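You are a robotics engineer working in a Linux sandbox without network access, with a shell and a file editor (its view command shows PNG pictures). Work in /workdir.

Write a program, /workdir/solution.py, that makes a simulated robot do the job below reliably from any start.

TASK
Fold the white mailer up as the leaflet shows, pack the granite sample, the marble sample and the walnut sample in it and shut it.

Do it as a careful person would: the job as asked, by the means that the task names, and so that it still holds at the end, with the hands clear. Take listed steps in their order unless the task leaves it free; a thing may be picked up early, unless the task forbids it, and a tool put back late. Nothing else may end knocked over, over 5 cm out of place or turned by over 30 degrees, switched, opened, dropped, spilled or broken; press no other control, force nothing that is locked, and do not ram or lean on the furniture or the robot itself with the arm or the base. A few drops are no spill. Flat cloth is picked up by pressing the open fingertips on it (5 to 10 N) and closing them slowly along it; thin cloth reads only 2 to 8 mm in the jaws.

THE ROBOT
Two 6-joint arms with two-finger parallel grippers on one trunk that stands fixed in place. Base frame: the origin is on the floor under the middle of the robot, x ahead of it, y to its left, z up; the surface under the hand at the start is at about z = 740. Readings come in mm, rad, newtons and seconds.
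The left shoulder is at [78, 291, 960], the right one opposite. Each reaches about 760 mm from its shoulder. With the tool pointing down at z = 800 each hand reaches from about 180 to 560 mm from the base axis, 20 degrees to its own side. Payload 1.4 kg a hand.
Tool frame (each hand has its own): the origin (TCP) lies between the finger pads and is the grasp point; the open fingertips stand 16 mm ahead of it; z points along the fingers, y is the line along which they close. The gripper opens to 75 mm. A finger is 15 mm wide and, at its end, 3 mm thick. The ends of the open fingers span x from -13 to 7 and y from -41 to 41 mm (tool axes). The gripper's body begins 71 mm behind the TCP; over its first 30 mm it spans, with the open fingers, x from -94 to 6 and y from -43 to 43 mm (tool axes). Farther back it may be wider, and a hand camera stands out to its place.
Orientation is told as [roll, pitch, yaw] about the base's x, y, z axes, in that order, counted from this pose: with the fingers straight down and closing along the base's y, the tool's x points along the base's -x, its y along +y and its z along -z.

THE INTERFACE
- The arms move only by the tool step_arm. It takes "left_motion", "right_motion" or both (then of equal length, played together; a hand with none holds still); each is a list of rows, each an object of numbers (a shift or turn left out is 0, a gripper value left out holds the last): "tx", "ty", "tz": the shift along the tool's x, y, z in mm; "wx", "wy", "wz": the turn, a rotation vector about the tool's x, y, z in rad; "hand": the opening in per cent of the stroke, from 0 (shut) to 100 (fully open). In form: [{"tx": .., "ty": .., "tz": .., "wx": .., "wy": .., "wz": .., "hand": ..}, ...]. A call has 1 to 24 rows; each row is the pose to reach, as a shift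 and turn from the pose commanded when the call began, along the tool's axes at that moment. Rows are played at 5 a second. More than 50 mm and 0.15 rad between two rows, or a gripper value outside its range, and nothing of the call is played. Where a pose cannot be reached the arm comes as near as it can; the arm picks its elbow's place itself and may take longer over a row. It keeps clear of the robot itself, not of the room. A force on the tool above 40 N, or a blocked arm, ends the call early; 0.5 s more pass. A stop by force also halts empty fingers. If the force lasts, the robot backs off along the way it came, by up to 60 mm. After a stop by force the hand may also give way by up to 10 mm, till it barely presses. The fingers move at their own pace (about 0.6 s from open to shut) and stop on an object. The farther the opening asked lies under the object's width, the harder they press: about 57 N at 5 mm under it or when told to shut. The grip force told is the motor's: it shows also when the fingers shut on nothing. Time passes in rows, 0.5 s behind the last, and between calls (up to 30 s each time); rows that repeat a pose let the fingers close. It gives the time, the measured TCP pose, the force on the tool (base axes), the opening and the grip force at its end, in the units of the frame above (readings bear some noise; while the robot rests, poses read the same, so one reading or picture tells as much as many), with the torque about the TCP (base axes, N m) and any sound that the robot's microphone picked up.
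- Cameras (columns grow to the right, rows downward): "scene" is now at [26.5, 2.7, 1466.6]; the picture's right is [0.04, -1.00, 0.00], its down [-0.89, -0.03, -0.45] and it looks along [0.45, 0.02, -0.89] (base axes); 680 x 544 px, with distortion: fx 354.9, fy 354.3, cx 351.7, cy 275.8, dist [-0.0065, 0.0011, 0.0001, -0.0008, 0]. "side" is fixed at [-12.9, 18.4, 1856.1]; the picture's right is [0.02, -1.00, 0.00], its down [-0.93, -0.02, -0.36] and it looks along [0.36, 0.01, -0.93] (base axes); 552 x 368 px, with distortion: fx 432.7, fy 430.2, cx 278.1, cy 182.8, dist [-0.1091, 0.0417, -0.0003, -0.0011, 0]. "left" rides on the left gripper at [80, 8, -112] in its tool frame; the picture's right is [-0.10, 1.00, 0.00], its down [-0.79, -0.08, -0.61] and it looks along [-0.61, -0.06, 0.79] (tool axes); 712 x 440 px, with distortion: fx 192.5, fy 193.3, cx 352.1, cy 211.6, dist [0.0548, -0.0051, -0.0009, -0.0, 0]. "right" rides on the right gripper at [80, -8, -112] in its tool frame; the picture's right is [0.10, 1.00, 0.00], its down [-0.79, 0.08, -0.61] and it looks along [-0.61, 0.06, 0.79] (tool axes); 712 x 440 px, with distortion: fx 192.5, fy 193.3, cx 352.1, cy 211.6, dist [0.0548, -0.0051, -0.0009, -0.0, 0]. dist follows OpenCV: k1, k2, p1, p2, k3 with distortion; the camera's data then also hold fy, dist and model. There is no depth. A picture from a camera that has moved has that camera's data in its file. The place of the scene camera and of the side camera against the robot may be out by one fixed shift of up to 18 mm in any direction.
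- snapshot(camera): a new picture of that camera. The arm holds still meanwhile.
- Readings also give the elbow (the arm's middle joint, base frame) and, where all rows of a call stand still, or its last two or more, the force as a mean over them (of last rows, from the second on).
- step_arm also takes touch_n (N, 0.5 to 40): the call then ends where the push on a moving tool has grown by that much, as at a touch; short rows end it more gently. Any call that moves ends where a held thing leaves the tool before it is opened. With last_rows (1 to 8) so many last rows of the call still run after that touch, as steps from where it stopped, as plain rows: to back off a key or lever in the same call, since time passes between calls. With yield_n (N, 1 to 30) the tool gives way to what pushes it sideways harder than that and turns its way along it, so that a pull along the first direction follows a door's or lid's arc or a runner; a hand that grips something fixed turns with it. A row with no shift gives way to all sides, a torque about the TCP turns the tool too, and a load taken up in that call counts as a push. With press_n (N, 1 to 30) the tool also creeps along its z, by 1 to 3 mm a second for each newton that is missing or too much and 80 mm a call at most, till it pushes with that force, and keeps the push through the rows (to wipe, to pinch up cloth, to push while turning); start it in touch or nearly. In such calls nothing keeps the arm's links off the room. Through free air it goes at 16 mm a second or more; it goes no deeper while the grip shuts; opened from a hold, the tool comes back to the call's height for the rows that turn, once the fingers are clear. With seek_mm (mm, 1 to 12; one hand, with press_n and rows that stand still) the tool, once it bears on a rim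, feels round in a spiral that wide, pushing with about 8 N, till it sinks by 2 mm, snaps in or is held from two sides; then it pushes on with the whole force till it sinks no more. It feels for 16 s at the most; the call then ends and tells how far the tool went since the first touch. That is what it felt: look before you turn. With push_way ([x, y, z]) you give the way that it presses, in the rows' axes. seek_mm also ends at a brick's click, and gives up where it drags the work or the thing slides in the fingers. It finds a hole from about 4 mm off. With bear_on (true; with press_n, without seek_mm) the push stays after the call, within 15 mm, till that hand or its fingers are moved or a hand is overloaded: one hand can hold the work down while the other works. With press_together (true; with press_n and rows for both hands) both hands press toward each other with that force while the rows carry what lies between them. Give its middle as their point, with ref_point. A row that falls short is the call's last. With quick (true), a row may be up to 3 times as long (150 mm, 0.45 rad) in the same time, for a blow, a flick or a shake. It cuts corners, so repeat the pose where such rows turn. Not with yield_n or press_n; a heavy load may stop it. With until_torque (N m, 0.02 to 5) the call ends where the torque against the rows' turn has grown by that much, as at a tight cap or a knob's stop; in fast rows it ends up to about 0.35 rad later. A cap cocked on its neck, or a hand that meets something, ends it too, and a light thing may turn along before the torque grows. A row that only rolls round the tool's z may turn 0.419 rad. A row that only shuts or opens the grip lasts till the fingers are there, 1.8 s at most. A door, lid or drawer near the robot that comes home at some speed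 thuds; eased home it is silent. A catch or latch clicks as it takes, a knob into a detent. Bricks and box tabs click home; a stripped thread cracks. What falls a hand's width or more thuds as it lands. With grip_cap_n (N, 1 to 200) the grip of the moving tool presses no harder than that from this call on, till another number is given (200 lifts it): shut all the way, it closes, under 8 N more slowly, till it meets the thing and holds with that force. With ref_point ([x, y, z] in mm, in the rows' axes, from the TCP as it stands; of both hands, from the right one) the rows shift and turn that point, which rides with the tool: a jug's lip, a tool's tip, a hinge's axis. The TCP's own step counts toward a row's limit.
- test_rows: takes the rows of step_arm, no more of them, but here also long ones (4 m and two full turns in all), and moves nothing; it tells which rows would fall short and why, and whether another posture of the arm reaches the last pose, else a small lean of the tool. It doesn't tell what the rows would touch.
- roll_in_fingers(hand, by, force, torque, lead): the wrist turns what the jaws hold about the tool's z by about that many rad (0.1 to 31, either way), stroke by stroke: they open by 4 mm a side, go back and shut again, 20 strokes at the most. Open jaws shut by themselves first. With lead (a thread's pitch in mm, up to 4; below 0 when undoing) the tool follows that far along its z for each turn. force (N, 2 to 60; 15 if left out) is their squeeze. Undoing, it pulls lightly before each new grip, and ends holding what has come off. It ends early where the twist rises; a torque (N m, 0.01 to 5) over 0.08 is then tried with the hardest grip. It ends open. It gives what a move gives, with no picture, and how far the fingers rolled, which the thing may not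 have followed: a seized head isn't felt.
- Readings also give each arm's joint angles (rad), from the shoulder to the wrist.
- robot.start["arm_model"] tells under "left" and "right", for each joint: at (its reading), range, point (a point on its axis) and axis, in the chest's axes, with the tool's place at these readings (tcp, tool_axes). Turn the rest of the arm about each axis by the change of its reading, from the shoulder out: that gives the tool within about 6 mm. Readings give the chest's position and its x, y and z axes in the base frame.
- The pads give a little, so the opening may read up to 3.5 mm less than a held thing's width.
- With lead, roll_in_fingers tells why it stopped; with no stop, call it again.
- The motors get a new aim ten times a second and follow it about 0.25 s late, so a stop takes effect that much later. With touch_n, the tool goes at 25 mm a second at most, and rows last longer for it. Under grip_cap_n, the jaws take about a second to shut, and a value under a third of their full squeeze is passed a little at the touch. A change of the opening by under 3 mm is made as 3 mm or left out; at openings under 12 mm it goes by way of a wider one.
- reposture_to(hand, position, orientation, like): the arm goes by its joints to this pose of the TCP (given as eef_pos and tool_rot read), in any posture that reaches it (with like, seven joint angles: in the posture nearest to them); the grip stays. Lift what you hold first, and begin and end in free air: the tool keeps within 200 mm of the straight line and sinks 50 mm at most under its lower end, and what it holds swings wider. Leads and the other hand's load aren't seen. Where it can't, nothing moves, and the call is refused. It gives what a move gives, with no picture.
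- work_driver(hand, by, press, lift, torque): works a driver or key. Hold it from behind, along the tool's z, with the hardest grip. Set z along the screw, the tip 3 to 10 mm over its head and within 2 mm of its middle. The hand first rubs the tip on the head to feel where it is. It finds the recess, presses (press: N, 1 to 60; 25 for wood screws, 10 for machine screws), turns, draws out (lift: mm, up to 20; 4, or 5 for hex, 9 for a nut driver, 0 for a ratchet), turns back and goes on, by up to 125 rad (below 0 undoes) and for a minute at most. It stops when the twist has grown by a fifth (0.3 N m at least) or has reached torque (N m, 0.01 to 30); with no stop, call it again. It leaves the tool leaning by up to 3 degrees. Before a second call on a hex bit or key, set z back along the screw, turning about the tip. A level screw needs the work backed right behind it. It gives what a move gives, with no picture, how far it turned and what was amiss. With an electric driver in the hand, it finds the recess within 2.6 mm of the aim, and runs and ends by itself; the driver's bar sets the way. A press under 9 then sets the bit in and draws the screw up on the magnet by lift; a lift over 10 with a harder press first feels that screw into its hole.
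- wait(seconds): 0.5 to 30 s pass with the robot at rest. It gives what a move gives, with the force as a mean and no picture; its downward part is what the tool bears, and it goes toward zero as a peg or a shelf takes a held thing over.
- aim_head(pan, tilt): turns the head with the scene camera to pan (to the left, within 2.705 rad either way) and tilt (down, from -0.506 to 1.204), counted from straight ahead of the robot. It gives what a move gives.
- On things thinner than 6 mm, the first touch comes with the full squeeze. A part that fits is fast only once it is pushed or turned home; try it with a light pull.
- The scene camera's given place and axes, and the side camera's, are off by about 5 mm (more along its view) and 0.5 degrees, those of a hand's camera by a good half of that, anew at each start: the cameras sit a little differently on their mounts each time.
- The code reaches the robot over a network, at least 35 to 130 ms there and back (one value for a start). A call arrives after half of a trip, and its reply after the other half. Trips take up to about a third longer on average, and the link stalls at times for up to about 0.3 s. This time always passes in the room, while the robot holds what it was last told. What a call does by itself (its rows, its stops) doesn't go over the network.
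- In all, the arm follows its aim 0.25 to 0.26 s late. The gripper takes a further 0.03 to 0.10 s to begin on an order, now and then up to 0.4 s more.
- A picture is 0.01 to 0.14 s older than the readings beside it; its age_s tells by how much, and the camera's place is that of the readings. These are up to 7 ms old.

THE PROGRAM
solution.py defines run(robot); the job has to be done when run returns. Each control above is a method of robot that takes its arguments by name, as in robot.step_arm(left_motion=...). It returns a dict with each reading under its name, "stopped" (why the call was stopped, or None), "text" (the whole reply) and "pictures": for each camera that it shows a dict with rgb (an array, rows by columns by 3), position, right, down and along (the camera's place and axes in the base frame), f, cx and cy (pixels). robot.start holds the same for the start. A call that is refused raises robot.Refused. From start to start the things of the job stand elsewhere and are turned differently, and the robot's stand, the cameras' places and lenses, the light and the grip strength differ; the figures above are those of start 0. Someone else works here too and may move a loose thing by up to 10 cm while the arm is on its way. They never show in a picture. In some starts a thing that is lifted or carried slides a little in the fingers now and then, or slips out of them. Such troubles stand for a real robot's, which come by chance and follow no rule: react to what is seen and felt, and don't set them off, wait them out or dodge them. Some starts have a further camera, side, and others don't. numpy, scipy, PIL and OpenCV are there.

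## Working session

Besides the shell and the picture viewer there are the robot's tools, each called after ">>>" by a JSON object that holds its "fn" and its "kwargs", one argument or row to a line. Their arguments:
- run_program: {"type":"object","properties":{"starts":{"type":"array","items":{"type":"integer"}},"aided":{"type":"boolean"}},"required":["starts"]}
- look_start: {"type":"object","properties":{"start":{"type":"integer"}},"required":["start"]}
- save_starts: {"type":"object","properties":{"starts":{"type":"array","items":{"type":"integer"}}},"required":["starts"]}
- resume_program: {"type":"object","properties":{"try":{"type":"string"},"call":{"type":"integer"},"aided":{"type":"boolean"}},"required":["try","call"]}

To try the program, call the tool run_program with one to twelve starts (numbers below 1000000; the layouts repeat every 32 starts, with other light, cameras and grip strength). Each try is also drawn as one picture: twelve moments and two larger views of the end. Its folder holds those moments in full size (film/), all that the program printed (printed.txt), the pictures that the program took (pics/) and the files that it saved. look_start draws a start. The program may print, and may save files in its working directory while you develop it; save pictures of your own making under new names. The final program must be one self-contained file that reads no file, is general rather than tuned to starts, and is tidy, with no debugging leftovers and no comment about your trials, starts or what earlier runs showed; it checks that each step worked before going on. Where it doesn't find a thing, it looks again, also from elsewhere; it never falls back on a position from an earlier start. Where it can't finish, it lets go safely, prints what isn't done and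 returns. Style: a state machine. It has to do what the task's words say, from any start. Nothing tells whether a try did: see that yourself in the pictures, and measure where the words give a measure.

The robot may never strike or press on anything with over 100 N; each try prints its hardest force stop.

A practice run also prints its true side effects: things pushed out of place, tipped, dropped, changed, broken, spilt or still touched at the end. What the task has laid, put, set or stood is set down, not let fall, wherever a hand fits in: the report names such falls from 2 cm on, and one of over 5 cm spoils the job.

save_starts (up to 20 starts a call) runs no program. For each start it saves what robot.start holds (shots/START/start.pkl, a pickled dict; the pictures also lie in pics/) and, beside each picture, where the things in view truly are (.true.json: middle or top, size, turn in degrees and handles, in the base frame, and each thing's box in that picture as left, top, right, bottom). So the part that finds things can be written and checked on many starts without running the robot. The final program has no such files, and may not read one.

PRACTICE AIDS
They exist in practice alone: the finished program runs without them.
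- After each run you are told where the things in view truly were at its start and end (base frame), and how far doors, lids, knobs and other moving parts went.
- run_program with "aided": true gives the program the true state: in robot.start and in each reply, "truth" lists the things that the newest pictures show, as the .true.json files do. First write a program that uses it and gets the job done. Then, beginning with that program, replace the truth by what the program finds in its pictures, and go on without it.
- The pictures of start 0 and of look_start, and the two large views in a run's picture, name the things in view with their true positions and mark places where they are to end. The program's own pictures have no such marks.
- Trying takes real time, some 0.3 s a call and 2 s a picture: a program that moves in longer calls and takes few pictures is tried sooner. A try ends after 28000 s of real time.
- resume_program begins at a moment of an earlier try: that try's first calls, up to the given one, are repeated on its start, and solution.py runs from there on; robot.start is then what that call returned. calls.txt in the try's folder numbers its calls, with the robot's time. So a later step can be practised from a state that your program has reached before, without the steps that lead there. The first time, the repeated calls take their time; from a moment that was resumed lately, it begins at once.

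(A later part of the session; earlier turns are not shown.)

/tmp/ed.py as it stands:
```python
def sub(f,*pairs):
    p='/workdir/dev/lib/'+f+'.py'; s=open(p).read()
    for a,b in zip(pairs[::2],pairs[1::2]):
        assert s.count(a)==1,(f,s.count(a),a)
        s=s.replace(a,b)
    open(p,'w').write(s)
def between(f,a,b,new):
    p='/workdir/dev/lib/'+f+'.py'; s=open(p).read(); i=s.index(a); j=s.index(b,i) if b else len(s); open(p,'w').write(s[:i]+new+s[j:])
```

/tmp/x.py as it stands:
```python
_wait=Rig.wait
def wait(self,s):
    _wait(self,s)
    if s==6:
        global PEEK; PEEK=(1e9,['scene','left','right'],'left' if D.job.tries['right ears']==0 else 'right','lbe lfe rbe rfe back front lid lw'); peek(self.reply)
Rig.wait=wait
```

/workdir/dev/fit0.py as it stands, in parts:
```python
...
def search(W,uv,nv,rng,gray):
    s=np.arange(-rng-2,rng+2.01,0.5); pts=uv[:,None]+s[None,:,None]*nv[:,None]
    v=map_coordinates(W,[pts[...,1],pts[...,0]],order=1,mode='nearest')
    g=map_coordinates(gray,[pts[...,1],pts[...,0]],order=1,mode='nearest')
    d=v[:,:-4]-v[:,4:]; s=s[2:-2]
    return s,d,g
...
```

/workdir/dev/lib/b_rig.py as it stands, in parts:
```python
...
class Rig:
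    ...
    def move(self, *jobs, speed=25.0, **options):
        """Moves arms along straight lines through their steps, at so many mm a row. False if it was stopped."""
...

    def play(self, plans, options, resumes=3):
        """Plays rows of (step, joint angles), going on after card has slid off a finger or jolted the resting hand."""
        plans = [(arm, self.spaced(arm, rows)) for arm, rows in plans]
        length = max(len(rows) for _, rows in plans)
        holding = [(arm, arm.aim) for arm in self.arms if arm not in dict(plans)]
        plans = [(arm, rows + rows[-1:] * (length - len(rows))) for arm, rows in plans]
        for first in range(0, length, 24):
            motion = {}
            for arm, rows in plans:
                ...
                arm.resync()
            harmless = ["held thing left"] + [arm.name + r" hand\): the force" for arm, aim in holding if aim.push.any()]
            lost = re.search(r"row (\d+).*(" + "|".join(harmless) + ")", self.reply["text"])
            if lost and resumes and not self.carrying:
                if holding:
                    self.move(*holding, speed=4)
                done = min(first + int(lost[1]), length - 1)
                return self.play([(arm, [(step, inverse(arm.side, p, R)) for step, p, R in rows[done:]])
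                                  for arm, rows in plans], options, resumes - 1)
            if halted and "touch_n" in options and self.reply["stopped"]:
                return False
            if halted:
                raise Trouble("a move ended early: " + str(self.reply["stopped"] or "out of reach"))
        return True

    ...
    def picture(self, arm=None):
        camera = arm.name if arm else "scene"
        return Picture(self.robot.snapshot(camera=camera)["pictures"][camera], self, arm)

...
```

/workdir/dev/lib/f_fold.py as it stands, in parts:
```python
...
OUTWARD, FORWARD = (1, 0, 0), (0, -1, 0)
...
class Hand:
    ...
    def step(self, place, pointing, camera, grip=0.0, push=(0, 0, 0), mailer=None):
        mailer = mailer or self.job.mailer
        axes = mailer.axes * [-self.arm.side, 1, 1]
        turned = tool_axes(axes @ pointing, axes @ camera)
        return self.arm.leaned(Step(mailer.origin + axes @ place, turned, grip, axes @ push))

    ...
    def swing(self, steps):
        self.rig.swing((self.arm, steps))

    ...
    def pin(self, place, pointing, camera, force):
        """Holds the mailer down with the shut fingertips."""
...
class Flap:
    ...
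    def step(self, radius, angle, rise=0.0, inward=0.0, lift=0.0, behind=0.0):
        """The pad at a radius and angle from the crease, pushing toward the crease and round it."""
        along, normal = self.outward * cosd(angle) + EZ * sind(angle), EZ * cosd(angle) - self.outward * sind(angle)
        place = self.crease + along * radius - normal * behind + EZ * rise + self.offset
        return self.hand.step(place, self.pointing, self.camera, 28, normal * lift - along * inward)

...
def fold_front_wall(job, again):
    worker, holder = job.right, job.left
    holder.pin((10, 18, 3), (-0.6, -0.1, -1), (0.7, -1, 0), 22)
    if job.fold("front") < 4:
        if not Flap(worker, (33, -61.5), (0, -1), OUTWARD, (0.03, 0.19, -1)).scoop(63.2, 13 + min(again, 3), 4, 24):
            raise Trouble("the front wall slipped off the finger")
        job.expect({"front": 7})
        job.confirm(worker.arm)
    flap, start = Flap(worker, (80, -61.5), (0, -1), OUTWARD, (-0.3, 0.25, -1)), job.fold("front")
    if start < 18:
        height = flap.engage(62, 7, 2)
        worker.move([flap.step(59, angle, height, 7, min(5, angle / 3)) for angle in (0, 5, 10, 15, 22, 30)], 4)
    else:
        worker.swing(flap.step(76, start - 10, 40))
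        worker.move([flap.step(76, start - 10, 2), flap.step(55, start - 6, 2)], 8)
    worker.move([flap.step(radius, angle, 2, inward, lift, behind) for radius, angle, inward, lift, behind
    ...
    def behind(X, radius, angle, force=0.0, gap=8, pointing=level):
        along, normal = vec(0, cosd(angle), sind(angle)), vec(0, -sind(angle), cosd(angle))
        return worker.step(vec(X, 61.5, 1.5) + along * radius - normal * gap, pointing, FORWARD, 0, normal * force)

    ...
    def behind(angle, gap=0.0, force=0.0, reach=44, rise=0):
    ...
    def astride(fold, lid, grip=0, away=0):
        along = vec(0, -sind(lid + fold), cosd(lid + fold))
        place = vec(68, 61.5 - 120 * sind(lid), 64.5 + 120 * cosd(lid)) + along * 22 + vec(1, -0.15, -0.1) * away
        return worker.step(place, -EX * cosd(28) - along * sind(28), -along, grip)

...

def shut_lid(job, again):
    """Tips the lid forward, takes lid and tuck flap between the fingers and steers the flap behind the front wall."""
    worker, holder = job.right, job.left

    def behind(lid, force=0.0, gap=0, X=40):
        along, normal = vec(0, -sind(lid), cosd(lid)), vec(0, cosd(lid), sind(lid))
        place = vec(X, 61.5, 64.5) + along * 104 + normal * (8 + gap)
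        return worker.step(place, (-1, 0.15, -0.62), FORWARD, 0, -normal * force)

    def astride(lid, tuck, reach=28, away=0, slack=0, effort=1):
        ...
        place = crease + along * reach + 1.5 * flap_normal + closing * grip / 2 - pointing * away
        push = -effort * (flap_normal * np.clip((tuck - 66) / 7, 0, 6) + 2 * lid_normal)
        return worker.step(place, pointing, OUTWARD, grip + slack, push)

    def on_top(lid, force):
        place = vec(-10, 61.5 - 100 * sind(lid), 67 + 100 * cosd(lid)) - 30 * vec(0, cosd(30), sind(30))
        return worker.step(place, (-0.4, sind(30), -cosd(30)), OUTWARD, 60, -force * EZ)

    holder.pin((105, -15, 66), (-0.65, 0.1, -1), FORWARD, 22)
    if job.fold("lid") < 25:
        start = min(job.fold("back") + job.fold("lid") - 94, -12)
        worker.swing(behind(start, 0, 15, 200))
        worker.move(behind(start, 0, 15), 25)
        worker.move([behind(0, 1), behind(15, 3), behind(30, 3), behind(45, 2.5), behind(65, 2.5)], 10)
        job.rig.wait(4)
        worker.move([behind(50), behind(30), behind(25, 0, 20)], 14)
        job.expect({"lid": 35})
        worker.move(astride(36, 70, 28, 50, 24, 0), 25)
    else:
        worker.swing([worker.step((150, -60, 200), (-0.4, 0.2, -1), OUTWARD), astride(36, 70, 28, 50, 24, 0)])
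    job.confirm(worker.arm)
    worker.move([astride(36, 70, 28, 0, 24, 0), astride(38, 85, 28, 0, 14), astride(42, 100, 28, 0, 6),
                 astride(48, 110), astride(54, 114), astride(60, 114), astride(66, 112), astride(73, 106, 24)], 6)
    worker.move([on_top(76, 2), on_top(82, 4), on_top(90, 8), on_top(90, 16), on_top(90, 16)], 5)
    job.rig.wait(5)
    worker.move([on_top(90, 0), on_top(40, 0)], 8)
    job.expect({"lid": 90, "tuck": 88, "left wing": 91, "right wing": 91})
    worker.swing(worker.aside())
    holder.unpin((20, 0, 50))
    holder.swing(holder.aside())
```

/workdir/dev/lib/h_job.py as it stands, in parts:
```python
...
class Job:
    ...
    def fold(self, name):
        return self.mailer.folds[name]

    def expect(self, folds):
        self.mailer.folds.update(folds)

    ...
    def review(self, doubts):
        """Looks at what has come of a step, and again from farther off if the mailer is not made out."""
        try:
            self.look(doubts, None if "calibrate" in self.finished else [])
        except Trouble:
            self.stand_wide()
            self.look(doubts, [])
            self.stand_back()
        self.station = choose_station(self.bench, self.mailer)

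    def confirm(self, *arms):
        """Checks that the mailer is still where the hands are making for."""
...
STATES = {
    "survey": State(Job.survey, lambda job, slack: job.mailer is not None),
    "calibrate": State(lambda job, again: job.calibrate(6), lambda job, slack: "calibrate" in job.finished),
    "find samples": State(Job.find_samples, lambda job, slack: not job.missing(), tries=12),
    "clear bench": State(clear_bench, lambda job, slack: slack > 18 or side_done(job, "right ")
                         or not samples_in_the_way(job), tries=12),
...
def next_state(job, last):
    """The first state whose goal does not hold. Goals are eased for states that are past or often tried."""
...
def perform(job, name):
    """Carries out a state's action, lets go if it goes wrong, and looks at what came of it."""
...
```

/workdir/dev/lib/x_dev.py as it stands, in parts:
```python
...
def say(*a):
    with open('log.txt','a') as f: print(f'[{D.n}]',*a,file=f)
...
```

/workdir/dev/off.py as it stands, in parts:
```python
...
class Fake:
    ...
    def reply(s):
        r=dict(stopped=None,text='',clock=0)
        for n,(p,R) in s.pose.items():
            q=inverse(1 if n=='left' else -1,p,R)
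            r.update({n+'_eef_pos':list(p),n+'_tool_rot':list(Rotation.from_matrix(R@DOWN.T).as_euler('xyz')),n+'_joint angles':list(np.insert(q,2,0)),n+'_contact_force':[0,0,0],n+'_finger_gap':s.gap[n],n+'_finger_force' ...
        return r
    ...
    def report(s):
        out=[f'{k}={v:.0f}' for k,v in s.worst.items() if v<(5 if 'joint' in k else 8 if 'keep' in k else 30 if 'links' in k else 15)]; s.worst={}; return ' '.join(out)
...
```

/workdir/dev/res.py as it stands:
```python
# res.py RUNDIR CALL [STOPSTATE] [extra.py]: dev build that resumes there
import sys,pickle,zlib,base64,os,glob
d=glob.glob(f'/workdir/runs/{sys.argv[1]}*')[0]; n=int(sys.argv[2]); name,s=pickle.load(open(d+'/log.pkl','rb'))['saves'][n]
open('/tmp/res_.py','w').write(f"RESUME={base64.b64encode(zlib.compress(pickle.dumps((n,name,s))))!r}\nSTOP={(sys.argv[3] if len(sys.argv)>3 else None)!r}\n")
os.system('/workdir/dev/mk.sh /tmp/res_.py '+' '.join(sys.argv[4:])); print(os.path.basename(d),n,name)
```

View /workdir/view/a.png

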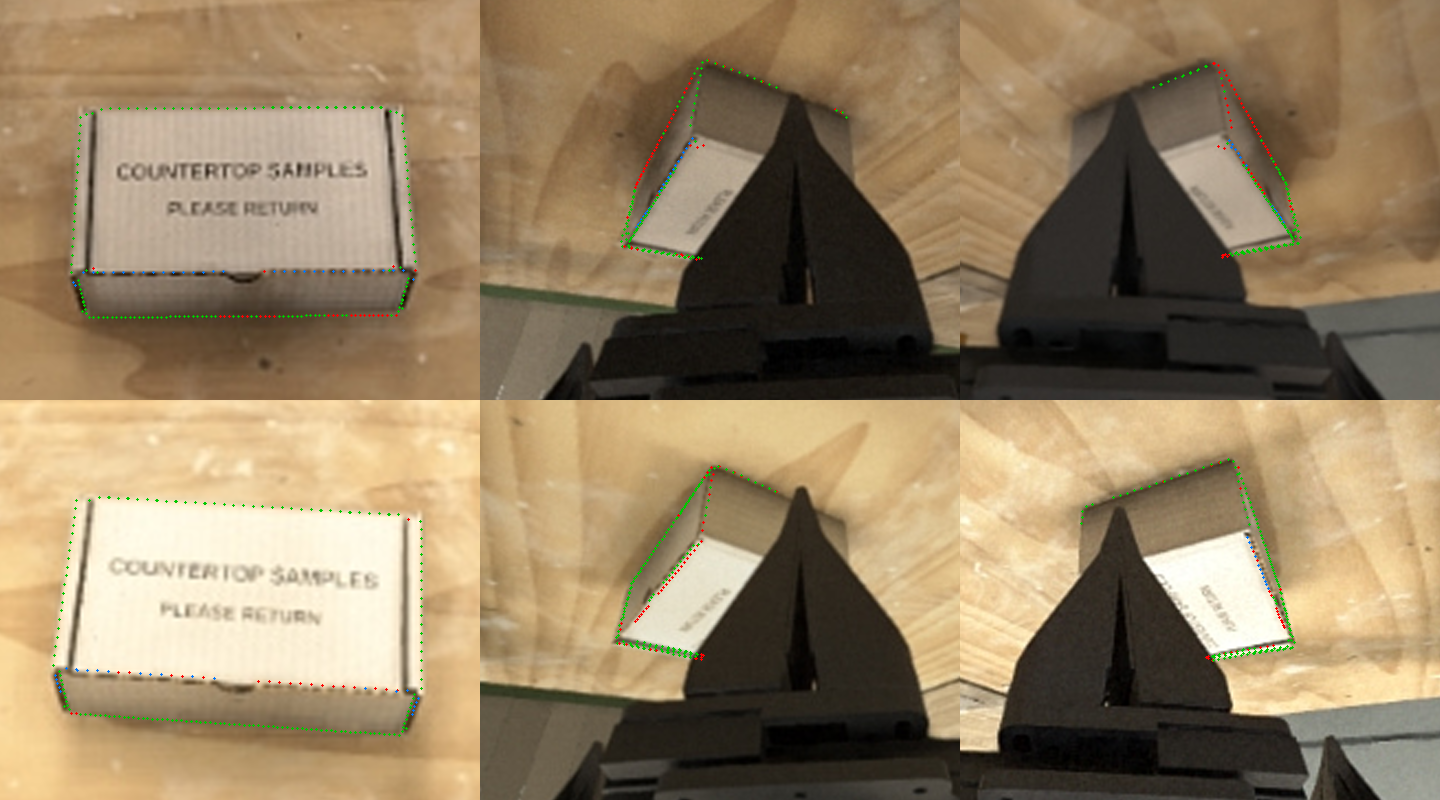

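```bash
cd /workdir/dev; cat ed.py; sed -n '/^class Arm/,$p' lib/a_kin.py; grep -n "def spheres" -B1 -A22 lib/a_kin.py | head -5; sed -n '/^def hand_spheres/,/^def /p' lib/a_kin.py
```

```text
def sub(f,*pairs):
    p='/workdir/dev/lib/'+f+'.py'; s=open(p).read()
    for a,b in zip(pairs[::2],pairs[1::2]):
        assert s.count(a)==1,(f,s.count(a),a)
        s=s.replace(a,b)
    open(p,'w').write(s)
def between(f,a,b,new):
    p='/workdir/dev/lib/'+f+'.py'; s=open(p).read(); i=s.index(a); j=s.index(b,i) if b else len(s); open(p,'w').write(s[:i]+new+s[j:])
class Arm:
    """One arm: its calibration, its commanded pose and its last readings. Poses are those of the fingertips."""

    def __init__(self, name):
        self.name = name
        self.side = 1 if name == "left" else -1
        self.base = vec(60, 300 * self.side, TABLE)
        self.terms = np.zeros(len(ARM_SPREAD))
        self.trim = np.zeros(3)
        self.command = self.read = self.joints = self.force = self.gap = self.aim = None
        self.adrift = False

    def take(self, reply):
        angles = Rotation.from_euler("xyz", reply[self.name + "_tool_rot"])
        self.read = vec(*reply[self.name + "_eef_pos"]), angles.as_matrix() @ DOWN
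        self.joints = np.delete(vec(*reply[self.name + "_joint angles"]), 2)
        self.force = vec(*reply[self.name + "_contact_force"])
        self.gap = reply[self.name + "_finger_gap"]

    def true_tcp(self, q, terms=None):
        c = self.terms if terms is None else terms
        torque = gravity_torques(self.side, q)
        p, R, points, _ = forward(self.side, q + c[:6] + c[6:12] * torque + c[12:18] * np.tanh(torque / 0.05))
        tilt = rot(c[21:24])
        return points[0] + tilt @ (p - points[0]) + c[18:21], tilt @ R

    def pose(self):
        """Where the fingertips truly are."""
        p, R = self.true_tcp(self.joints)
        p = p + self.read[0] - forward(self.side, self.joints)[0]
        return Step(p + R @ TIP, R, self.gap)

    def spheres(self):
        """Centres and radii of spheres that cover the arm; the last three cover its camera."""
        tips, points = self.pose(), forward(self.side, self.joints)[2]
        fingers = [(x, way * (self.gap / 2 + r / 3), -back, r) for x, back, r in FINGER_SPHERES for way in (-1, 1)]
        hand = np.array(fingers + HAND_SPHERES)
        along = np.linspace(0, 1, 6)[:, None]
        links = np.vstack([points[1] + (points[2] - points[1]) * along, points[2] + (points[3] - points[2]) * along,
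                           points[4], points[4] - 45 * tips.R[:, 2]])
        return np.vstack([links, tips.p + hand[:, :3] @ tips.R.T]), np.concatenate([np.full(14, 54.0), hand[:, 3]])

    def solve(self, step):
        """The joint angles to command for a step, or None."""
        goal = step.p - step.R @ TIP
        p, R = goal, step.R
        q = inverse(self.side, p, R)
        for _ in range(2):
            if q is None:
                return None
            at, turned = self.true_tcp(q)
            p, R = p + goal - at, step.R @ turned.T @ R
            q = inverse(self.side, p, R)
        if q is not None and step.push.any():
            _, _, points, axes = forward(self.side, q)
            q = q + np.cross(axes, step.p - points) @ step.push / 1000 / STIFFNESS
        return q

    def reaches(self, step, margin=0.06):
        q = self.solve(step)
        return joint_room(q) > margin and q[2] > 0.55 and body_room(self.side, q) > 8

    def leaned(self, step, headroom=0.0):
        """The step, with the fingers leaning out or in as far as the reach, there and so much higher, calls for."""
        axis = cross(unit((step.p - self.base) * [1, 1, 0]), EZ)
        for degrees in sorted(range(-21, 46, 3), key=abs):
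            tried = step._replace(R=turn(axis, degrees) @ step.R)
            if all(self.reaches(lifted(tried, height)) for height in {0.0, headroom}):
                return tried
        return step

    def resync(self):
        """Takes the measured pose for the commanded one, as the robot does after a stop; that is only nearly true."""
        grip = self.gap if self.aim is None else self.aim.grip
        self.command, self.aim, self.trim = self.read, self.pose()._replace(grip=grip), np.zeros(3)
        self.adrift = True
205-
206:    def spheres(self):
207-        """Centres and radii of spheres that cover the arm; the last three cover its camera."""
208-        tips, points = self.pose(), forward(self.side, self.joints)[2]
209-        fingers = [(x, way * (self.gap / 2 + r / 3), -back, r) for x, back, r in FINGER_SPHERES for way in (-1, 1)]
```

```bash
cd /workdir/dev; cat lib/g_carry.py
```

```text
# ---------------------------------------------------------------- sliding things over the bench

PIVOT = vec(0, 60, 0)
OUTLINE = EDGE_PLACE[EDGE_CUT][::4] * [1, 1, 0]
CORNER_SPOTS = [(X, Y, 3.5) for X, Y in both_halves([(92, -112), (150, -95), (227, -42), (227, 42), (150, 95),
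                                                     (138, 200), (72, 286)])]


def driven(way, force):
    """The steps of a way, pulling against the friction that pressing with that force brings."""
    return [step._replace(push=0.6 * force * unit(after.p - before.p))
            for before, step, after in zip(way[:1] + way, way, way[1:] + way[-1:])]


def slide(rig, ways, force):
    """Presses fingertips on a thing and draws it along. Each arm's way is a list of steps on the thing's top."""
    rig.move(*[(arm, lifted(way[0], 8)) for arm, way in ways.items()], speed=15)
    rig.settle(*ways, tolerance=1.5)
    rig.move(*[(arm, [lifted(way[0], 4)] * 8) for arm, way in ways.items()], press_n=force)
    rig.move(*[(arm, [lifted(step, 4) for step in driven(way, force)]) for arm, way in ways.items()],
             speed=50, press_n=force)
    rig.settle(*ways, tolerance=3, press_n=force)
    rig.move(*[(arm, [lifted(way[-1], height) for height in (4, 20, 60)]) for arm, way in ways.items()], speed=15)
    rig.anchor(*ways)


def outline(mailer):
    """Points round the part of the mailer that lies on the bench."""
    turns, shifts = mailer.frames()
    panels = EDGE_PANEL[EDGE_CUT][::4]
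    return np.einsum("nij,nj->ni", turns[panels], OUTLINE) + shifts[panels]


def choose_station(bench, mailer):
    """Where the mailer is worked on: lid away from the robot, with bench under the finger that lifts the front wall."""
    x = max(382, bench.front + (143 if mailer.folds["front"] < 45 else 78))
    places = [Mailer(x, y, -90) for y in range(-10, -61, -5)]
    return max(places, key=lambda place: min(bench.room(outline(place)).min(), 25) + place.pose[1] / 10)


def stations_between(corners, spacing):
    """Poses (x, y of the pivot, yaw) along straight legs through the corners."""
    poses = [corners[0]]
    for a, b in zip(corners, corners[1:]):
        count = math.ceil((np.linalg.norm((b - a)[:2]) + 2 * abs(b - a)[2]) / spacing)
        poses += [a + (b - a) * k / count for k in range(1, count + 1)]
    return np.array(poses)


def swept(poses, points):
    """Base-frame places of points (from the pivot, in the mailer's axes) at each of these poses."""
    turned = np.exp(1j * np.radians(poses[:, 2:])) * (points[:, 0] + 1j * points[:, 1])
    return np.stack([turned.real + poses[:, :1], turned.imag + poses[:, 1:2]], -1)


def plan_route(job):
    """The mailer's poses on its way to the station, turning where there is room for it."""
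    mailer, bench = job.mailer, job.bench
    start, goal = (vec(*place.at(*PIVOT)[:2], place.pose[2]) for place in (mailer, job.station))
    points, spin = mailer.local(outline(mailer)) - PIVOT, wrap(goal[2] - start[2])
    samples = vec(*[sample.p[:2] for sample in job.samples.values()]).reshape(-1, 2)

    def cost(corners):
        poses = stations_between(corners, 30)
        rim = swept(poses, points)
        middle = swept(poses, vec(0, 15, 0)[None] - PIVOT)[:, 0]
        harm = (3 * np.maximum(20 - bench.room(rim).min(1), 0) + np.maximum(170 - rim[..., 0].min(1), 0)
                + np.maximum(max(bench.front + 100, 320) - middle[:, 0], 0) + np.maximum(middle[:, 0] - 500, 0) / 2)
        in_the_way = cdist(samples, rim.reshape(-1, 2)).min(1) < 65
        return harm.sum() + 10 * len(poses) + 25 * in_the_way.sum() + 20 * len(corners)

    routes = []
    for end in (start[2] + spin, start[2] + spin - math.copysign(360, spin))[:1 + (abs(spin) > 110)]:
        routes.append([start, vec(*goal[:2], end)])
        for x in range(400, 561, 20) if abs(spin) > 10 else ():
            for y in range(-220, 101, 20):
                routes += [[start, vec(x, y, start[2]), vec(x, y, end), vec(*goal[:2], end)],
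                           [start, vec(x, y, (start[2] + end) / 2), vec(*goal[:2], end)]]
    return [Mailer(*(pose[:2] - (turn(EZ, pose[2]) @ PIVOT)[:2]), pose[2], mailer.folds)
            for pose in stations_between(min(routes, key=cost), 8)]


def drag_ways(job, route):
    """For each arm, the steps of a fingertip that rides on the mailer, as far as can be from the other's; or None."""
    def way(arm, spot, places):
        axes = tool_axes((0.1, -0.35 * arm.side, -1), (-0.4, arm.side, 0))
        return [arm.leaned(Step(place.at(*spot), axes), 55) for place in places]

    def usable(arm, steps):
        return all(step.p[0] > job.bench.front + 12 and math.dist(step.p, arm.base) < 570
                   and arm.reaches(step) and arm.reaches(lifted(step, 55)) for step in steps + driven(steps, 8))

    def runway(spot):
        """How far the fingertip can slip ahead before it drops off the card."""
        ahead = unit(keys[0].local(keys[1].at(*spot)) - spot)
        return 5 * np.cumprod(panel_at(spot + ahead * np.arange(5, 85, 5)[:, None]) >= 0).sum()

    keys, options = [route[round(k)] for k in np.linspace(0, len(route) - 1, 5)], []
    for arm in job.rig.arms:
        if max(job.fold("front"), job.fold("back")) < 15:
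            spots = CORNER_SPOTS
        elif job.fold(arm.name + " outer") > 30:
            spots = [(-105 * arm.side, -15, 68)]
        else:
            spots = [(-X * arm.side, Y, 5) for X in (229, 160) for Y in (-30, 30)]
        options.append([spot for spot in spots if usable(arm, way(arm, spot, keys))])
    pairs = [(left, right) for left in options[0] for right in options[1]
             if min((place.at(*left) - place.at(*right))[1] for place in keys) > 190]
    if pairs:
        pair = max(pairs, key=lambda spots: math.dist(*spots) + 2 * min(map(runway, spots)))
        return {arm: way(arm, spot, route) for arm, spot in zip(job.rig.arms, pair)}


def drag_mailer(job, again):
    """Draws the mailer along its route with both hands, as far as they can go without letting go."""
    route = plan_route(job)
    spins = np.abs([place.pose[2] - route[0].pose[2] for place in route])
    route = route[:(spins <= spins[-1] / math.ceil(spins[-1] / 70 + 1e-6) + 1).sum()]
    while not (ways := drag_ways(job, route)):
        if len(route) < 4:
            raise Trouble("the mailer is out of reach")
        route = route[:len(route) * 2 // 3]
    job.rig.swing(*[(arm, lifted(way[0], 55)) for arm, way in ways.items()])
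    job.confirm()
    slide(job.rig, ways, 7 + min(again, 6) / 2)
    job.mailer = route[-1]
    job.stand_back()


# ---------------------------------------------------------------- samples

# Areas (X from, to, Y from, to, in the mailer's axes) where the hands work close over the bench.
WORK_AREAS = (-300, 300, -150, 110), (-190, 190, 110, 320), (0, 290, 170, 310)
SLOTS = -51, 0, 51


def arm_for(job, sample):
    return job.rig.left if sample.p[1] > job.mailer.pose[1] else job.rig.right


def sample_grip(sample, end, grip, height=0.0):
    """The fingers across a sample, leaning toward one end of it, where the camera is."""
    along = end * vec(cosd(sample.yaw), sind(sample.yaw), 0)
    return Step(sample.p + along * 8 + EZ * (8 + height), tool_axes(-along * sind(25) - EZ * cosd(25), along), grip)


def end_to_grip(arm, sample):
    """The end from which the arm can take the sample, or None."""
    ends = [end for end in (1, -1)
            if all(arm.reaches(sample_grip(sample, end, 0, height), 0.15) for height in (0, 50))]
    return max(ends, key=lambda end: joint_room(arm.solve(sample_grip(sample, end, 0))), default=None)


def free_room(job, route, points):
    """How far points on the bench are from the mailer's route and from where the hands will work."""
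    room = cdist(points[:, :2], np.vstack([outline(place) for place in route[::3] + route[-1:]])[:, :2]).min(1) - 15
    for x in {job.station.pose[0], max(382, job.bench.front + 78)}:
        X, Y, _ = Mailer(x, *job.station.pose[1:]).local(points).T
        for left, right, near, far in WORK_AREAS:
            room = np.minimum(room, np.maximum.reduce([left - X, X - right, near - Y, Y - far]))
    return room


def samples_in_the_way(job):
    route = plan_route(job)
    return [kind for kind, sample in job.samples.items()
            if free_room(job, route, sample.p + SAMPLE_CORNERS @ turn(EZ, sample.yaw).T).min() < 0]


def parking_place(job, kind, route):
    """A free place, well within reach, that the sample can be drawn to in a straight line; and how good it is."""
    sample, bench = job.samples[kind], job.bench
    arm = arm_for(job, sample)
    places = table_grid(np.arange(350, 600, 10.0), np.arange(200, 471, 10.0) * arm.side).reshape(-1, 3)
    ways = sample.p + (places - sample.p) * np.linspace(0.15, 1, 10)[:, None, None]
    others = vec(job.mailer.origin, *[other.p for name, other in job.samples.items() if name != kind])
    reach = np.linalg.norm(places - arm.base, axis=1)
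    lacks = [60 - free_room(job, route, places), 70 - bench.room(ways).min(0), bench.front + 60 - places[:, 0],
             105 - cdist(places, others).min(1), reach - 450,
             75 - cdist(ways.reshape(-1, 3), others).min(1).reshape(10, -1).min(0),
             45 - cdist(ways.reshape(-1, 3), outline(job.mailer)).min(1).reshape(10, -1).min(0)]
    cost = np.maximum(lacks, 0).sum(0) + np.linalg.norm(places - sample.p, axis=1) / 20
    return places[cost.argmin()], cost.min()


def approach(job, arm, kind, hover):
    """Brings the hand over a sample, and looks at it from there till it lies where it is thought to."""
    for look in range(4):
        before = job.samples[kind]
        job.rig.swing((arm, hover(before)))
        sample, sure = locate_sample([job.rig.picture(arm)], job.mailer, kind, before.p, 36)
        if sure < 0.35:
            break
        job.samples[kind] = sample
        if look and np.linalg.norm(sample.p - before.p) < 5 and abs(wrap(2 * (sample.yaw - before.yaw))) < 20:
            return sample
    del job.samples[kind]
    raise Trouble(f"the {kind} sample is not where it was")


def draw_sample(job, kind, place):
    """Draws a sample to a place with the fingertips on its top."""
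    arm = arm_for(job, job.samples[kind])

    def way_from(sample):
        line = np.linspace(sample.p, place, math.ceil(np.linalg.norm(place - sample.p) / 8) + 2) + 19 * EZ
        for roll in (0, 45, -45, 90, -90, 110, -110):
            upright = [Step(p, tool_axes(-EZ, turn(EZ, roll) @ (arm.base - p))) for p in line]
            way = [arm.leaned(step, 55) for step in driven(upright, 8)]
            free = [step._replace(push=np.zeros(3)) for step in way]
            in_view = (free[0].p + free[0].R @ vec(80, 0, -128))[0] > 340 - 0.8 * sample.p[0]
            ends = [free[0], lifted(free[0], 55), lifted(free[-1], 55)]
            if in_view and all(arm.reaches(step, 0.03) for step in way + ends):
                return free
        raise Trouble(f"the {kind} sample is out of reach")

    sample = approach(job, arm, kind, lambda seen: lifted(way_from(seen)[0], 55))
    slide(job.rig, {arm: way_from(sample)}, 8)
    job.samples[kind] = sample._replace(p=place)
    job.samples[kind], sure = locate_sample([job.rig.picture(arm)], job.mailer, kind, place, 50)
    if sure < 0.35:
        del job.samples[kind]


def clear_bench(job, again):
    """Draws one of the samples out of the way."""
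    route = plan_route(job)
    choices = {kind: parking_place(job, kind, route) for kind in samples_in_the_way(job)}
    kind = min(choices, key=lambda name: choices[name][1])
    draw_sample(job, kind, choices[kind][0])
    job.stand_back()


def pack_sample(job, kind, again):
    """Sets a sample down in its third of the box; one that can't be gripped where it lies is drawn nearer first."""
    rig, arm = job.rig, arm_for(job, job.samples[kind])
    end = end_to_grip(arm, job.samples[kind])
    if end is None:
        draw_sample(job, kind, parking_place(job, kind, [job.mailer])[0])
        return job.stand_back()
    facing = sample_grip(job.samples[kind], end, 0).R[:, 0]
    slot = max(SLOTS, key=lambda X: min([50] + [abs(X - place[0]) for place in job.packed.values()]))
    feeling = {} if all(place[0] in SLOTS for place in job.packed.values()) else {"touch_n": 14}

    def taking(sample, grip, height=0.0):
        return sample_grip(sample, np.sign(facing @ turn(EZ, sample.yaw) @ EX), grip, height)

    def setting(X, Y, grip, height=0.0):
        return sample_grip(Sample(job.mailer.at(X, Y, 3), job.mailer.pose[2] + 90), -1, grip, height)

    sample = approach(job, arm, kind, lambda seen: taking(seen, 75, 50))
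    rig.move((arm, taking(sample, 68, 18)), speed=12)
    rig.settle(arm)
    rig.move((arm, taking(sample, 68)), speed=6)
    rig.settle(arm)
    rig.move((arm, [taking(sample, 0)] * 5), grip_cap_n=200)
    del job.samples[kind]
    if not 39 < arm.gap < 48:
        raise Trouble(f"the {kind} sample is not in the fingers")
    rig.carrying, beside = True, -220 * arm.side
    rig.move((arm, taking(sample, 0, 42)), speed=12)
    rig.swing((arm, setting(beside, -15, 0, 42)))
    rig.move((arm, [setting(beside, -15, 0, 85), setting(slot, -10, 0, 85)]), speed=18)
    job.confirm()
    rig.move((arm, [setting(slot, 4, 0, 70), setting(slot, 4, 0, 26)]), speed=12)
    rig.settle(arm)
    rig.move((arm, [setting(slot, 4, 0), setting(slot, 4, 0)._replace(push=-4 * EZ)]), speed=4, **feeling)
    if not 39 < arm.gap < 48:
        raise Trouble(f"the {kind} sample has left the fingers")
    rig.carrying = False
    rig.move((arm, [arm.aim._replace(grip=52, push=np.zeros(3))] * 3
              + [setting(slot, 4, 52, 25), setting(slot, -10, 52, 80)]), speed=10)
    if locate_sample([rig.picture(arm), rig.picture()], job.mailer, kind, job.mailer.at(slot, 4, 3), 20)[1] > 0.25:
        job.packed[kind] = vec(slot, 4, 3)
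    rig.move((arm, setting(beside, -15, 52, 90)))
    job.stand_back()
```

```bash
cd /workdir/dev; python3 - <<'EOF'
from ed import *
sub('h_job','''        """Looks at what has come of a step, and again from farther off if the mailer is not made out."""
        try:
''','''        """Looks between the open fingers at what has come of a step; from farther off if the mailer is not made out."""
        try:
            self.rig.move(*[(arm, arm.aim._replace(grip=75)) for arm in self.rig.arms])
''')
sub('b_rig','def play(self, plans, options, resumes=3):','def play(self, plans, options, patience=15):',
'''            harmless = ["held thing left"] + [arm.name + r" hand\\): the force" for arm, aim in holding if aim.push.any()]
            lost = re.search(r"row (\\d+).*(" + "|".join(harmless) + ")", self.reply["text"])
            if lost and resumes and not self.carrying:
''','''            jolts = [arm.name + r" hand\\): the force" for arm, aim in holding if aim.push.any()]
            lost = re.search(r"row (\\d+).*(" + "|".join(["held thing left"] + jolts) + ")", self.reply["text"])
            if lost and patience > 0 and not self.carrying:
''','options, resumes - 1)','options, patience - (5 if "force" in lost[2] else 1))')
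s=open('lib/f_fold.py').read(); s=s[s.index('def shut_lid'):]
a=s.index('    job.confirm(worker.arm)'); b=s.index('    worker.move([on_top(76, 2)')
bad=s[:a]+'    worker.move([astride(36,70,28,50,24,0)._replace(grip=60)]+[on_top(a,0) for a in (25,35,45,55,65)],8)\n'+s[b:]
open('/tmp/x.py','w').write(bad.replace('def shut_lid','def bad_lid')+'''
def begin(job,name):
    job.review(STATES['right wing'].doubts); say(report(job))
    good=STATES['shut lid']; STATES['shut lid']=good._replace(act=bad_lid); perform(job,name); STATES['shut lid']=good
    job.rig.picture(); job.review(good.doubts); say(report(job))
    return name
''')
EOF
python3 res.py 064_start10 765 none /tmp/x.py; grep -n "patience" lib/b_rig.py
```

```text
064_start10 765 shut lid
61:    def play(self, plans, options, patience=15):
85:            if lost and patience > 0 and not self.carrying:
90:                                  for arm, rows in plans], options, patience - (5 if "force" in lost[2] else 1))
```

>>> {"fn": "resume_program", "kwargs": {
  "try": "064_start10",
  "call": 765,
  "aided": true
}}

```text
start 10: the program ran to its end; ended at 1598 s after 168 calls; force stops 0; side effects: none; picture: runs/067_start10/film.png
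truly, at the start (base frame, mm): white mailer middle [283.0, 25.0, 741.0], turned -80.0 degrees; granite sample middle [222.0, 404.0, 749.0], turned -110.0 degrees; white mailer inside top [287.0, 26.0, 743.0], turned -80.0 degrees; marble sample middle [409.0, 321.0, 749.0], turned -87.0 degrees; walnut sample middle [479.0, -182.0, 749.0], turned -68.0 degrees; white mailer right outer wall middle [307.0, -113.0, 741.0], turned to 0.0 degrees (shut 90.0, open 0.0); white mailer right front ear middle [216.0, -121.0, 741.0], turned to -0.0 degrees (shut 90.0, open 0.0); white mailer front wall middle [192.0, 9.0, 741.0], turned to 0.0 degrees (shut 90.0, open 0.0); white mailer right wall top middle [313.0, -147.0, 741.0], turned to 0.0 degrees (shut 90.0, open 0.0); white mailer right back ear middle [396.0, -90.0, 741.0], turned to 0.0 degrees (shut 90.0, open 0.0); white mailer back wall middle [375.0, 41.0, 741.0], turned to -0.0 degrees (shut 90.0, open 0.0); white mailer right inner wall middle [319.0, -181.0, 741.0], turned to 0.0 degrees (shut 90.0, open 0.0); white mailer left inner wall middle [248.0, 231.0, 741.0], turned to 0.0 degrees (shut 90.0, open 0.0); white mailer left back ear middle [351.0, 171.0, 741.0], turned to 0.0 degrees (shut 90.0, open 0.0); white mailer left wall top middle [254.0, 197.0, 741.0], turned to 0.0 degrees (shut 90.0, open 0.0); white mailer left outer wall middle [260.0, 163.0, 741.0], turned to 0.0 degrees (shut 90.0, open 0.0)
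truly, at the end (base frame, mm): white mailer middle [429.0, -246.0, 741.0], turned -100.0 degrees; granite sample middle [435.0, -183.0, 752.0], turned -92.0 degrees; white mailer inside top [433.0, -247.0, 743.0], turned -100.0 degrees; marble sample middle [437.0, -241.0, 752.0], turned -99.0 degrees; walnut sample middle [426.0, -297.0, 752.0], turned -97.0 degrees; white mailer tuck flap middle [381.0, -238.0, 851.0], turned to 96.4 degrees (shut 90.0, open 0.0); white mailer lid middle [443.0, -248.0, 840.0], turned to 54.5 degrees (shut 90.0, open 0.0); white mailer front wall middle [368.0, -235.0, 773.0], turned to 90.6 degrees (shut 90.0, open 0.0); white mailer right lid wing middle [412.0, -340.0, 822.0], turned to 94.1 degrees (shut 90.0, open 0.0); white mailer right wall top middle [411.0, -349.0, 804.0], turned to 92.2 degrees (shut 90.0, open 0.0); white mailer right front ear middle [378.0, -344.0, 771.0], turned to 89.6 degrees (shut 90.0, open 0.0); white mailer left lid wing middle [444.0, -152.0, 822.0], turned to 95.1 degrees (shut 90.0, open 0.0); white mailer right inner wall middle [411.0, -346.0, 773.0], turned to 87.2 degrees (shut 90.0, open 0.0); white mailer right outer wall middle [410.0, -353.0, 773.0], turned to 89.6 degrees (shut 90.0, open 0.0); white mailer left wall top middle [447.0, -142.0, 804.0], turned to 93.8 degrees (shut 90.0, open 0.0); white mailer left front ear middle [414.0, -136.0, 771.0], turned to 89.6 degrees (shut 90.0, open 0.0)
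truly, parts that move: white mailer right outer wall turns from 90 (shut) to 0 (open) degrees: 0 at the start, 0 to 90.4 on the way, 89.6 at the end; white mailer right front ear turns from 90 (shut) to 0 (open) degrees: -0 at the start, -78.3 to 157.6 on the way, 89.6 at the end; white mailer front wall turns from 90 (shut) to 0 (open) degrees: 0 at the start, 0 to 161 on the way, 90.6 at the end; white mailer right wall top turns from 90 (shut) to 0 (open) degrees: 0 at the start, 0 to 99.1 on the way, 92.2 at the end; white mailer right back ear turns from 90 (shut) to 0 (open) degrees: 0 at the start, -49.2 to 156 on the way, 89.5 at the end; white mailer back wall turns from 90 (shut) to 0 (open) degrees: -0 at the start, -0 to 153.5 on the way, 89.3 at the end; white mailer right inner wall turns from 90 (shut) to 0 (open) degrees: 0 at the start, 0 to 108.7 on the way, 87.2 at the end; white mailer left inner wall turns from 90 (shut) to 0 (open) degrees: 0 at the start, 0 to 110.6 on the way, 85.5 at the end
bring mailer: the mailer is out of reach
bring mailer: the mailer has moved
bring mailer: the mailer is out of reach
bring mailer: the mailer is out of reach
end bring mailer {'bring mailer': 11, 'place mailer': 2, 'front wall': 1, 'pack granite': 1, 'shut lid': 2}
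```

```bash
cd /workdir; cut -c1-250 runs/067_start10/log.txt | head -50
```

```text
[769] [387.   -9.1 -89.8]/[396. -10. -89.] front=93 back=90 lid=-11 tuck=63 lw=102/96 lt=90/86 rw=97/95
[769] >>> shut lid  t=1334 real=1192
[786]    ! step_arm ['stopped in row 9 (right hand): the held thing left the tool; the commanded pose is now the measured one']
[796]    track 3 share 0.16 moved 8.0 [391.9  -4.  -90.5]
[796]    track 3 share 0.87 moved 12.3 [ 421.9 -145.4 -100. ]
[796]    track 3 share 0.87 moved 12.8 [ 421.8 -145.4 -100. ]
[796]    track 3 share 0.87 moved 19.7 [ 421.9 -145.4 -100. ]
[796]    = [ 421.9 -145.4 -100. ]/[ 432. -145.  -99.] front=94/91 back=90/89 lid=52/53 tuck=84/82 lw=89/95 rw=94/94 
[801] [ 421.9 -145.4 -100. ]/[ 432. -145.  -99.] front=94/91 back=90/89 lid=52/53 tuck=84/82 lw=89/95 rw=95/94
[801] >>> shut lid 1 t=1406 real=1282
[815]    ! step_arm ['stopped in row 4 (right hand): the held thing left the tool; the commanded pose is now the measured one']
[825]    track 3 share 0.88 moved 12.4 [ 428.9 -146.1  -97.3]
[825]    = [ 428.9 -146.1  -97.3]/[ 439. -146.  -97.] front=92/91 back=92/90 lid=53/54 tuck=85/82 lw=90/95 lt=90/95 li=90/85 rw=94/94 
[825] >>> bring mailer 7 t=1454 real=1339
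[842]    track 3 share 0.92 moved 7.4 [383.5 -12.2 -92.3]
[842]    = [383.5 -12.2 -92.3]/[393. -14. -92.] front=92/91 back=92/90 lid=55/54 tuck=78/82 lw=90/95 lt=90/94 li=90/86 rw=94/94 
[842] >>> shut lid 2 t=1481 real=1377
[862]    track 3 share 0.15 moved 8.6 [378.4 -12.3 -94. ]
[862]    track 3 share 0.73 moved 8.8 [ 389.2 -233.4 -115.3]
[862]    track 3 share 0.73 moved 17.2 [ 389.2 -233.4 -115.3]
[862]    track 3 share 0.73 moved 12.2 [ 392.3 -234.5 -115.2]
[862]    = [ 389.2 -233.4 -115.3]/[ 402. -222. -115.] front=92/91 back=91/90 lid=47/50 tuck=89/96 lw=90/95 lt=90/94 li=90/86 rw=92/94 
[862] >>> bring mailer 8 t=1521 real=1445
[862]    TROUBLE <run_path>.Trouble: the mailer is out of reach []
[879]    track 3 share 0.55 moved 15.2 [ 395.7 -234.4 -111.3]
[879]    track 3 share 0.69 moved 7.6 [ 402.7 -234.8 -108.3]
[879]    track 3 share 0.73 moved 15.8 [ 407.4 -234.7 -108.2]
[879]    track 3 share 0.68 moved 9.2 [ 399.1 -233.7 -108.3]
[879]    = [ 407.4 -234.7 -108.2]/[ 418. -234. -108.] front=92/91 back=90/90 lid=48/54 tuck=88/105 lw=90/95 lt=90/94 li=90/86 rw=93/94 
[879] >>> bring mailer 9 t=1541 real=1471
[882]    track 1 share 0.82 moved 27.2 [ 415.2 -244.5 -101.4]
[882]    TROUBLE <run_path>.Trouble: the mailer has moved ['confirm 1890']
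[899]    track 3 share 0.46 moved 3.6 [ 408.9 -237.6 -108.4]
[899]    track 3 share 0.86 moved 4.6 [ 418.2 -247.6 -100.4]
[899]    track 3 share 0.74 moved 11.0 [ 418.  -250.3 -100.3]
[899]    track 3 share 0.86 moved 10.8 [ 418.2 -247.5 -100.4]
[899]    = [ 418.2 -247.6 -100.4]/[ 429. -246. -100.] front=92/91 back=90/90 lid=49/54 tuck=83/96 lw=91/95 lt=90/94 li=90/86 rw=93/94 
[899] >>> bring mailer 10 t=1569 real=1508
[899]    TROUBLE <run_path>.Trouble: the mailer is out of reach []
[916]    = [ 417.8 -247.  -100.3]/[ 429. -246. -100.] front=92/91 back=90/90 lid=49/54 tuck=82/96 lw=91/95 lt=90/94 li=90/86 rw=93/94 
[916] >>> bring mailer 11 t=1584 real=1519
[916]    TROUBLE <run_path>.Trouble: the mailer is out of reach []
[933]    = [ 418.1 -246.8 -100.3]/[ 429. -246. -100.] front=92/91 back=90/90 lid=49/54 tuck=82/96 lw=92/95 lt=90/94 li=90/86 rw=93/94 
[933] STOPPED at bring mailer t=1598 real=1529
```

View /workdir/runs/067_start10/film.png

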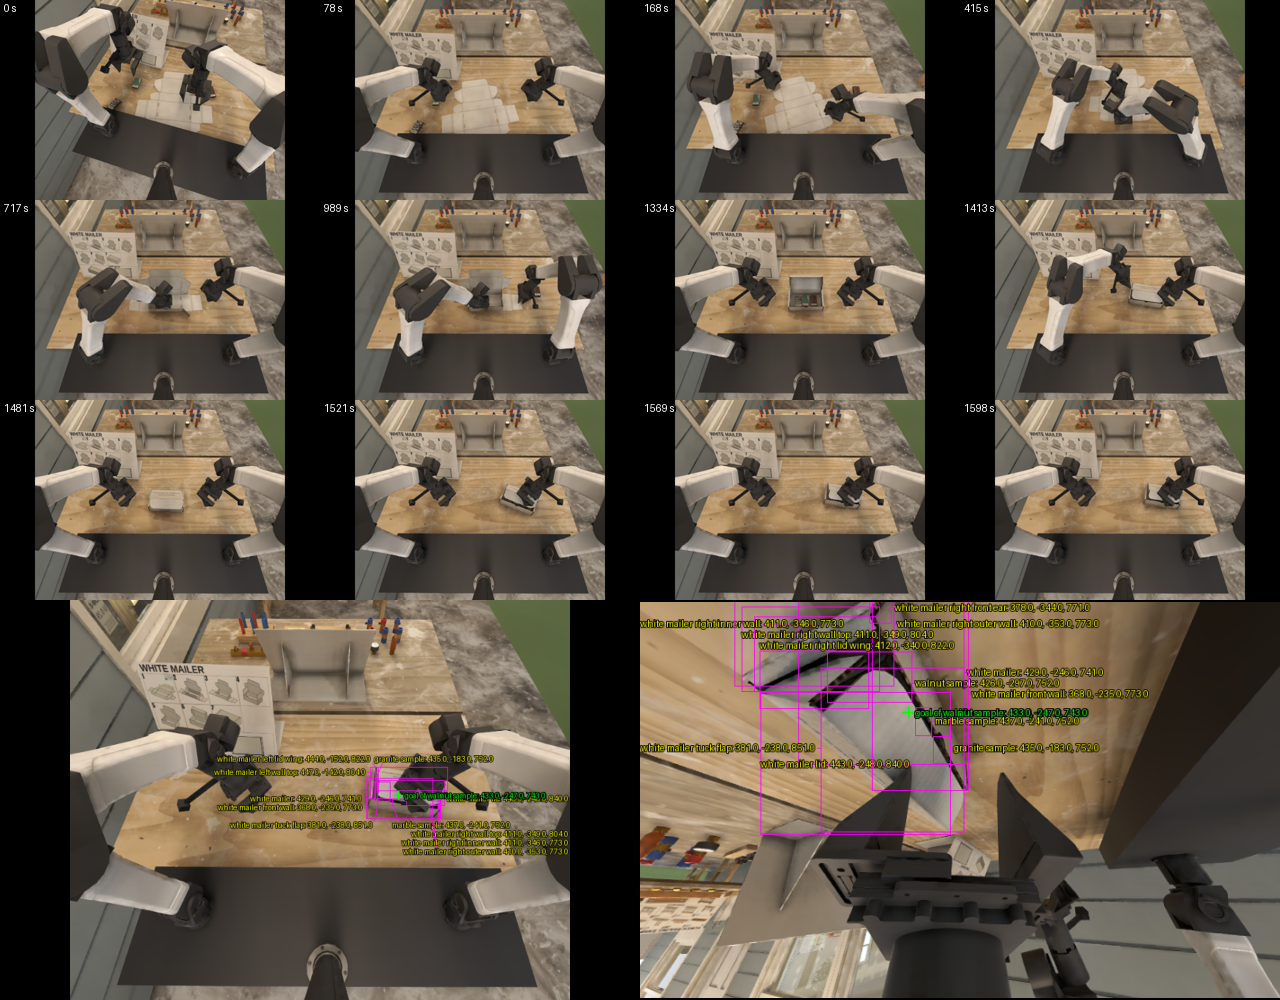

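```bash
cd /workdir/dev; python3 - <<'EOF'
from ed import *
between('f_fold','    holder.pin((105, -15, 66)','    worker.move([on_top(76, 2)','''    holder.pin((105, -15, 66), (-0.65, 0.1, -1), FORWARD, 22)
    if job.fold("lid") < 25:
        start = min(job.fold("back") + job.fold("lid") - 94, -12)
        worker.swing(behind(start, 0, 15, 200))
        worker.move(behind(start, 0, 15), 25)
        worker.move([behind(0, 1), behind(15, 3), behind(30, 3), behind(45, 2.5), behind(65, 2.5)], 10)
        job.rig.wait(4)
        worker.move([behind(50), behind(30), behind(25, 0, 20)], 14)
        job.expect({"lid": 36})
        worker.move(astride(36, 70, 28, 50, 24, 0), 25)
    else:
        worker.swing([worker.step((150, -60, 200), (-0.4, 0.2, -1), OUTWARD), astride(36, 70, 28, 50, 24, 0)])
    job.confirm(worker.arm)
    lid, tuck = np.clip(job.fold("lid"), 36, 56), np.clip(job.fold("tuck"), 70, 85)
    worker.move([astride(lid, tuck, 28, away, 24, 0) for away in (40, 0)]
                + [astride(max(lid, angle), bend, 28, 0, slack) for angle, bend, slack
                   in ((38, 85, 14), (42, 100, 6), (48, 110, 0), (54, 114, 0), (60, 114, 0), (66, 112, 0))]
                + [astride(73, 106, 24)], 6)
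''')
sub('f_fold','''    worker.move([on_top(90, 0), on_top(40, 0)], 8)
''','''    worker.move([on_top(90, 0), on_top(40, 0), astride(36, 70, 28, 50, 24, 0)], 8)
''')
s=open('lib/f_fold.py').read(); s=s[s.index('def shut_lid'):]
a=s.index('    job.confirm(worker.arm)'); b=s.index('    worker.move([on_top(76, 2)')
bad=s[:a]+'    worker.move([astride(36,70,28,50,24,0)._replace(grip=60)]+[on_top(a,0) for a in (25,35,45,55,65)],8)\n'+s[b:]
open('/tmp/x.py','w').write(bad.replace('def shut_lid','def bad_lid')+'''
def begin(job,name):
    global PEEK
    good=STATES['shut lid']; STATES['shut lid']=good._replace(act=bad_lid); perform(job,name); STATES['shut lid']=good
    PEEK=(0,['scene'],'right','lid tuck')
    return next_state(job,name)
''')
EOF
python3 off.py 382 -10 -90 | tail -4; python3 res.py 064_start10 765 none /tmp/x.py
```

```text
left side : links=16
right side : links=16
rows 2726 calls 274
064_start10 765 shut lid
```

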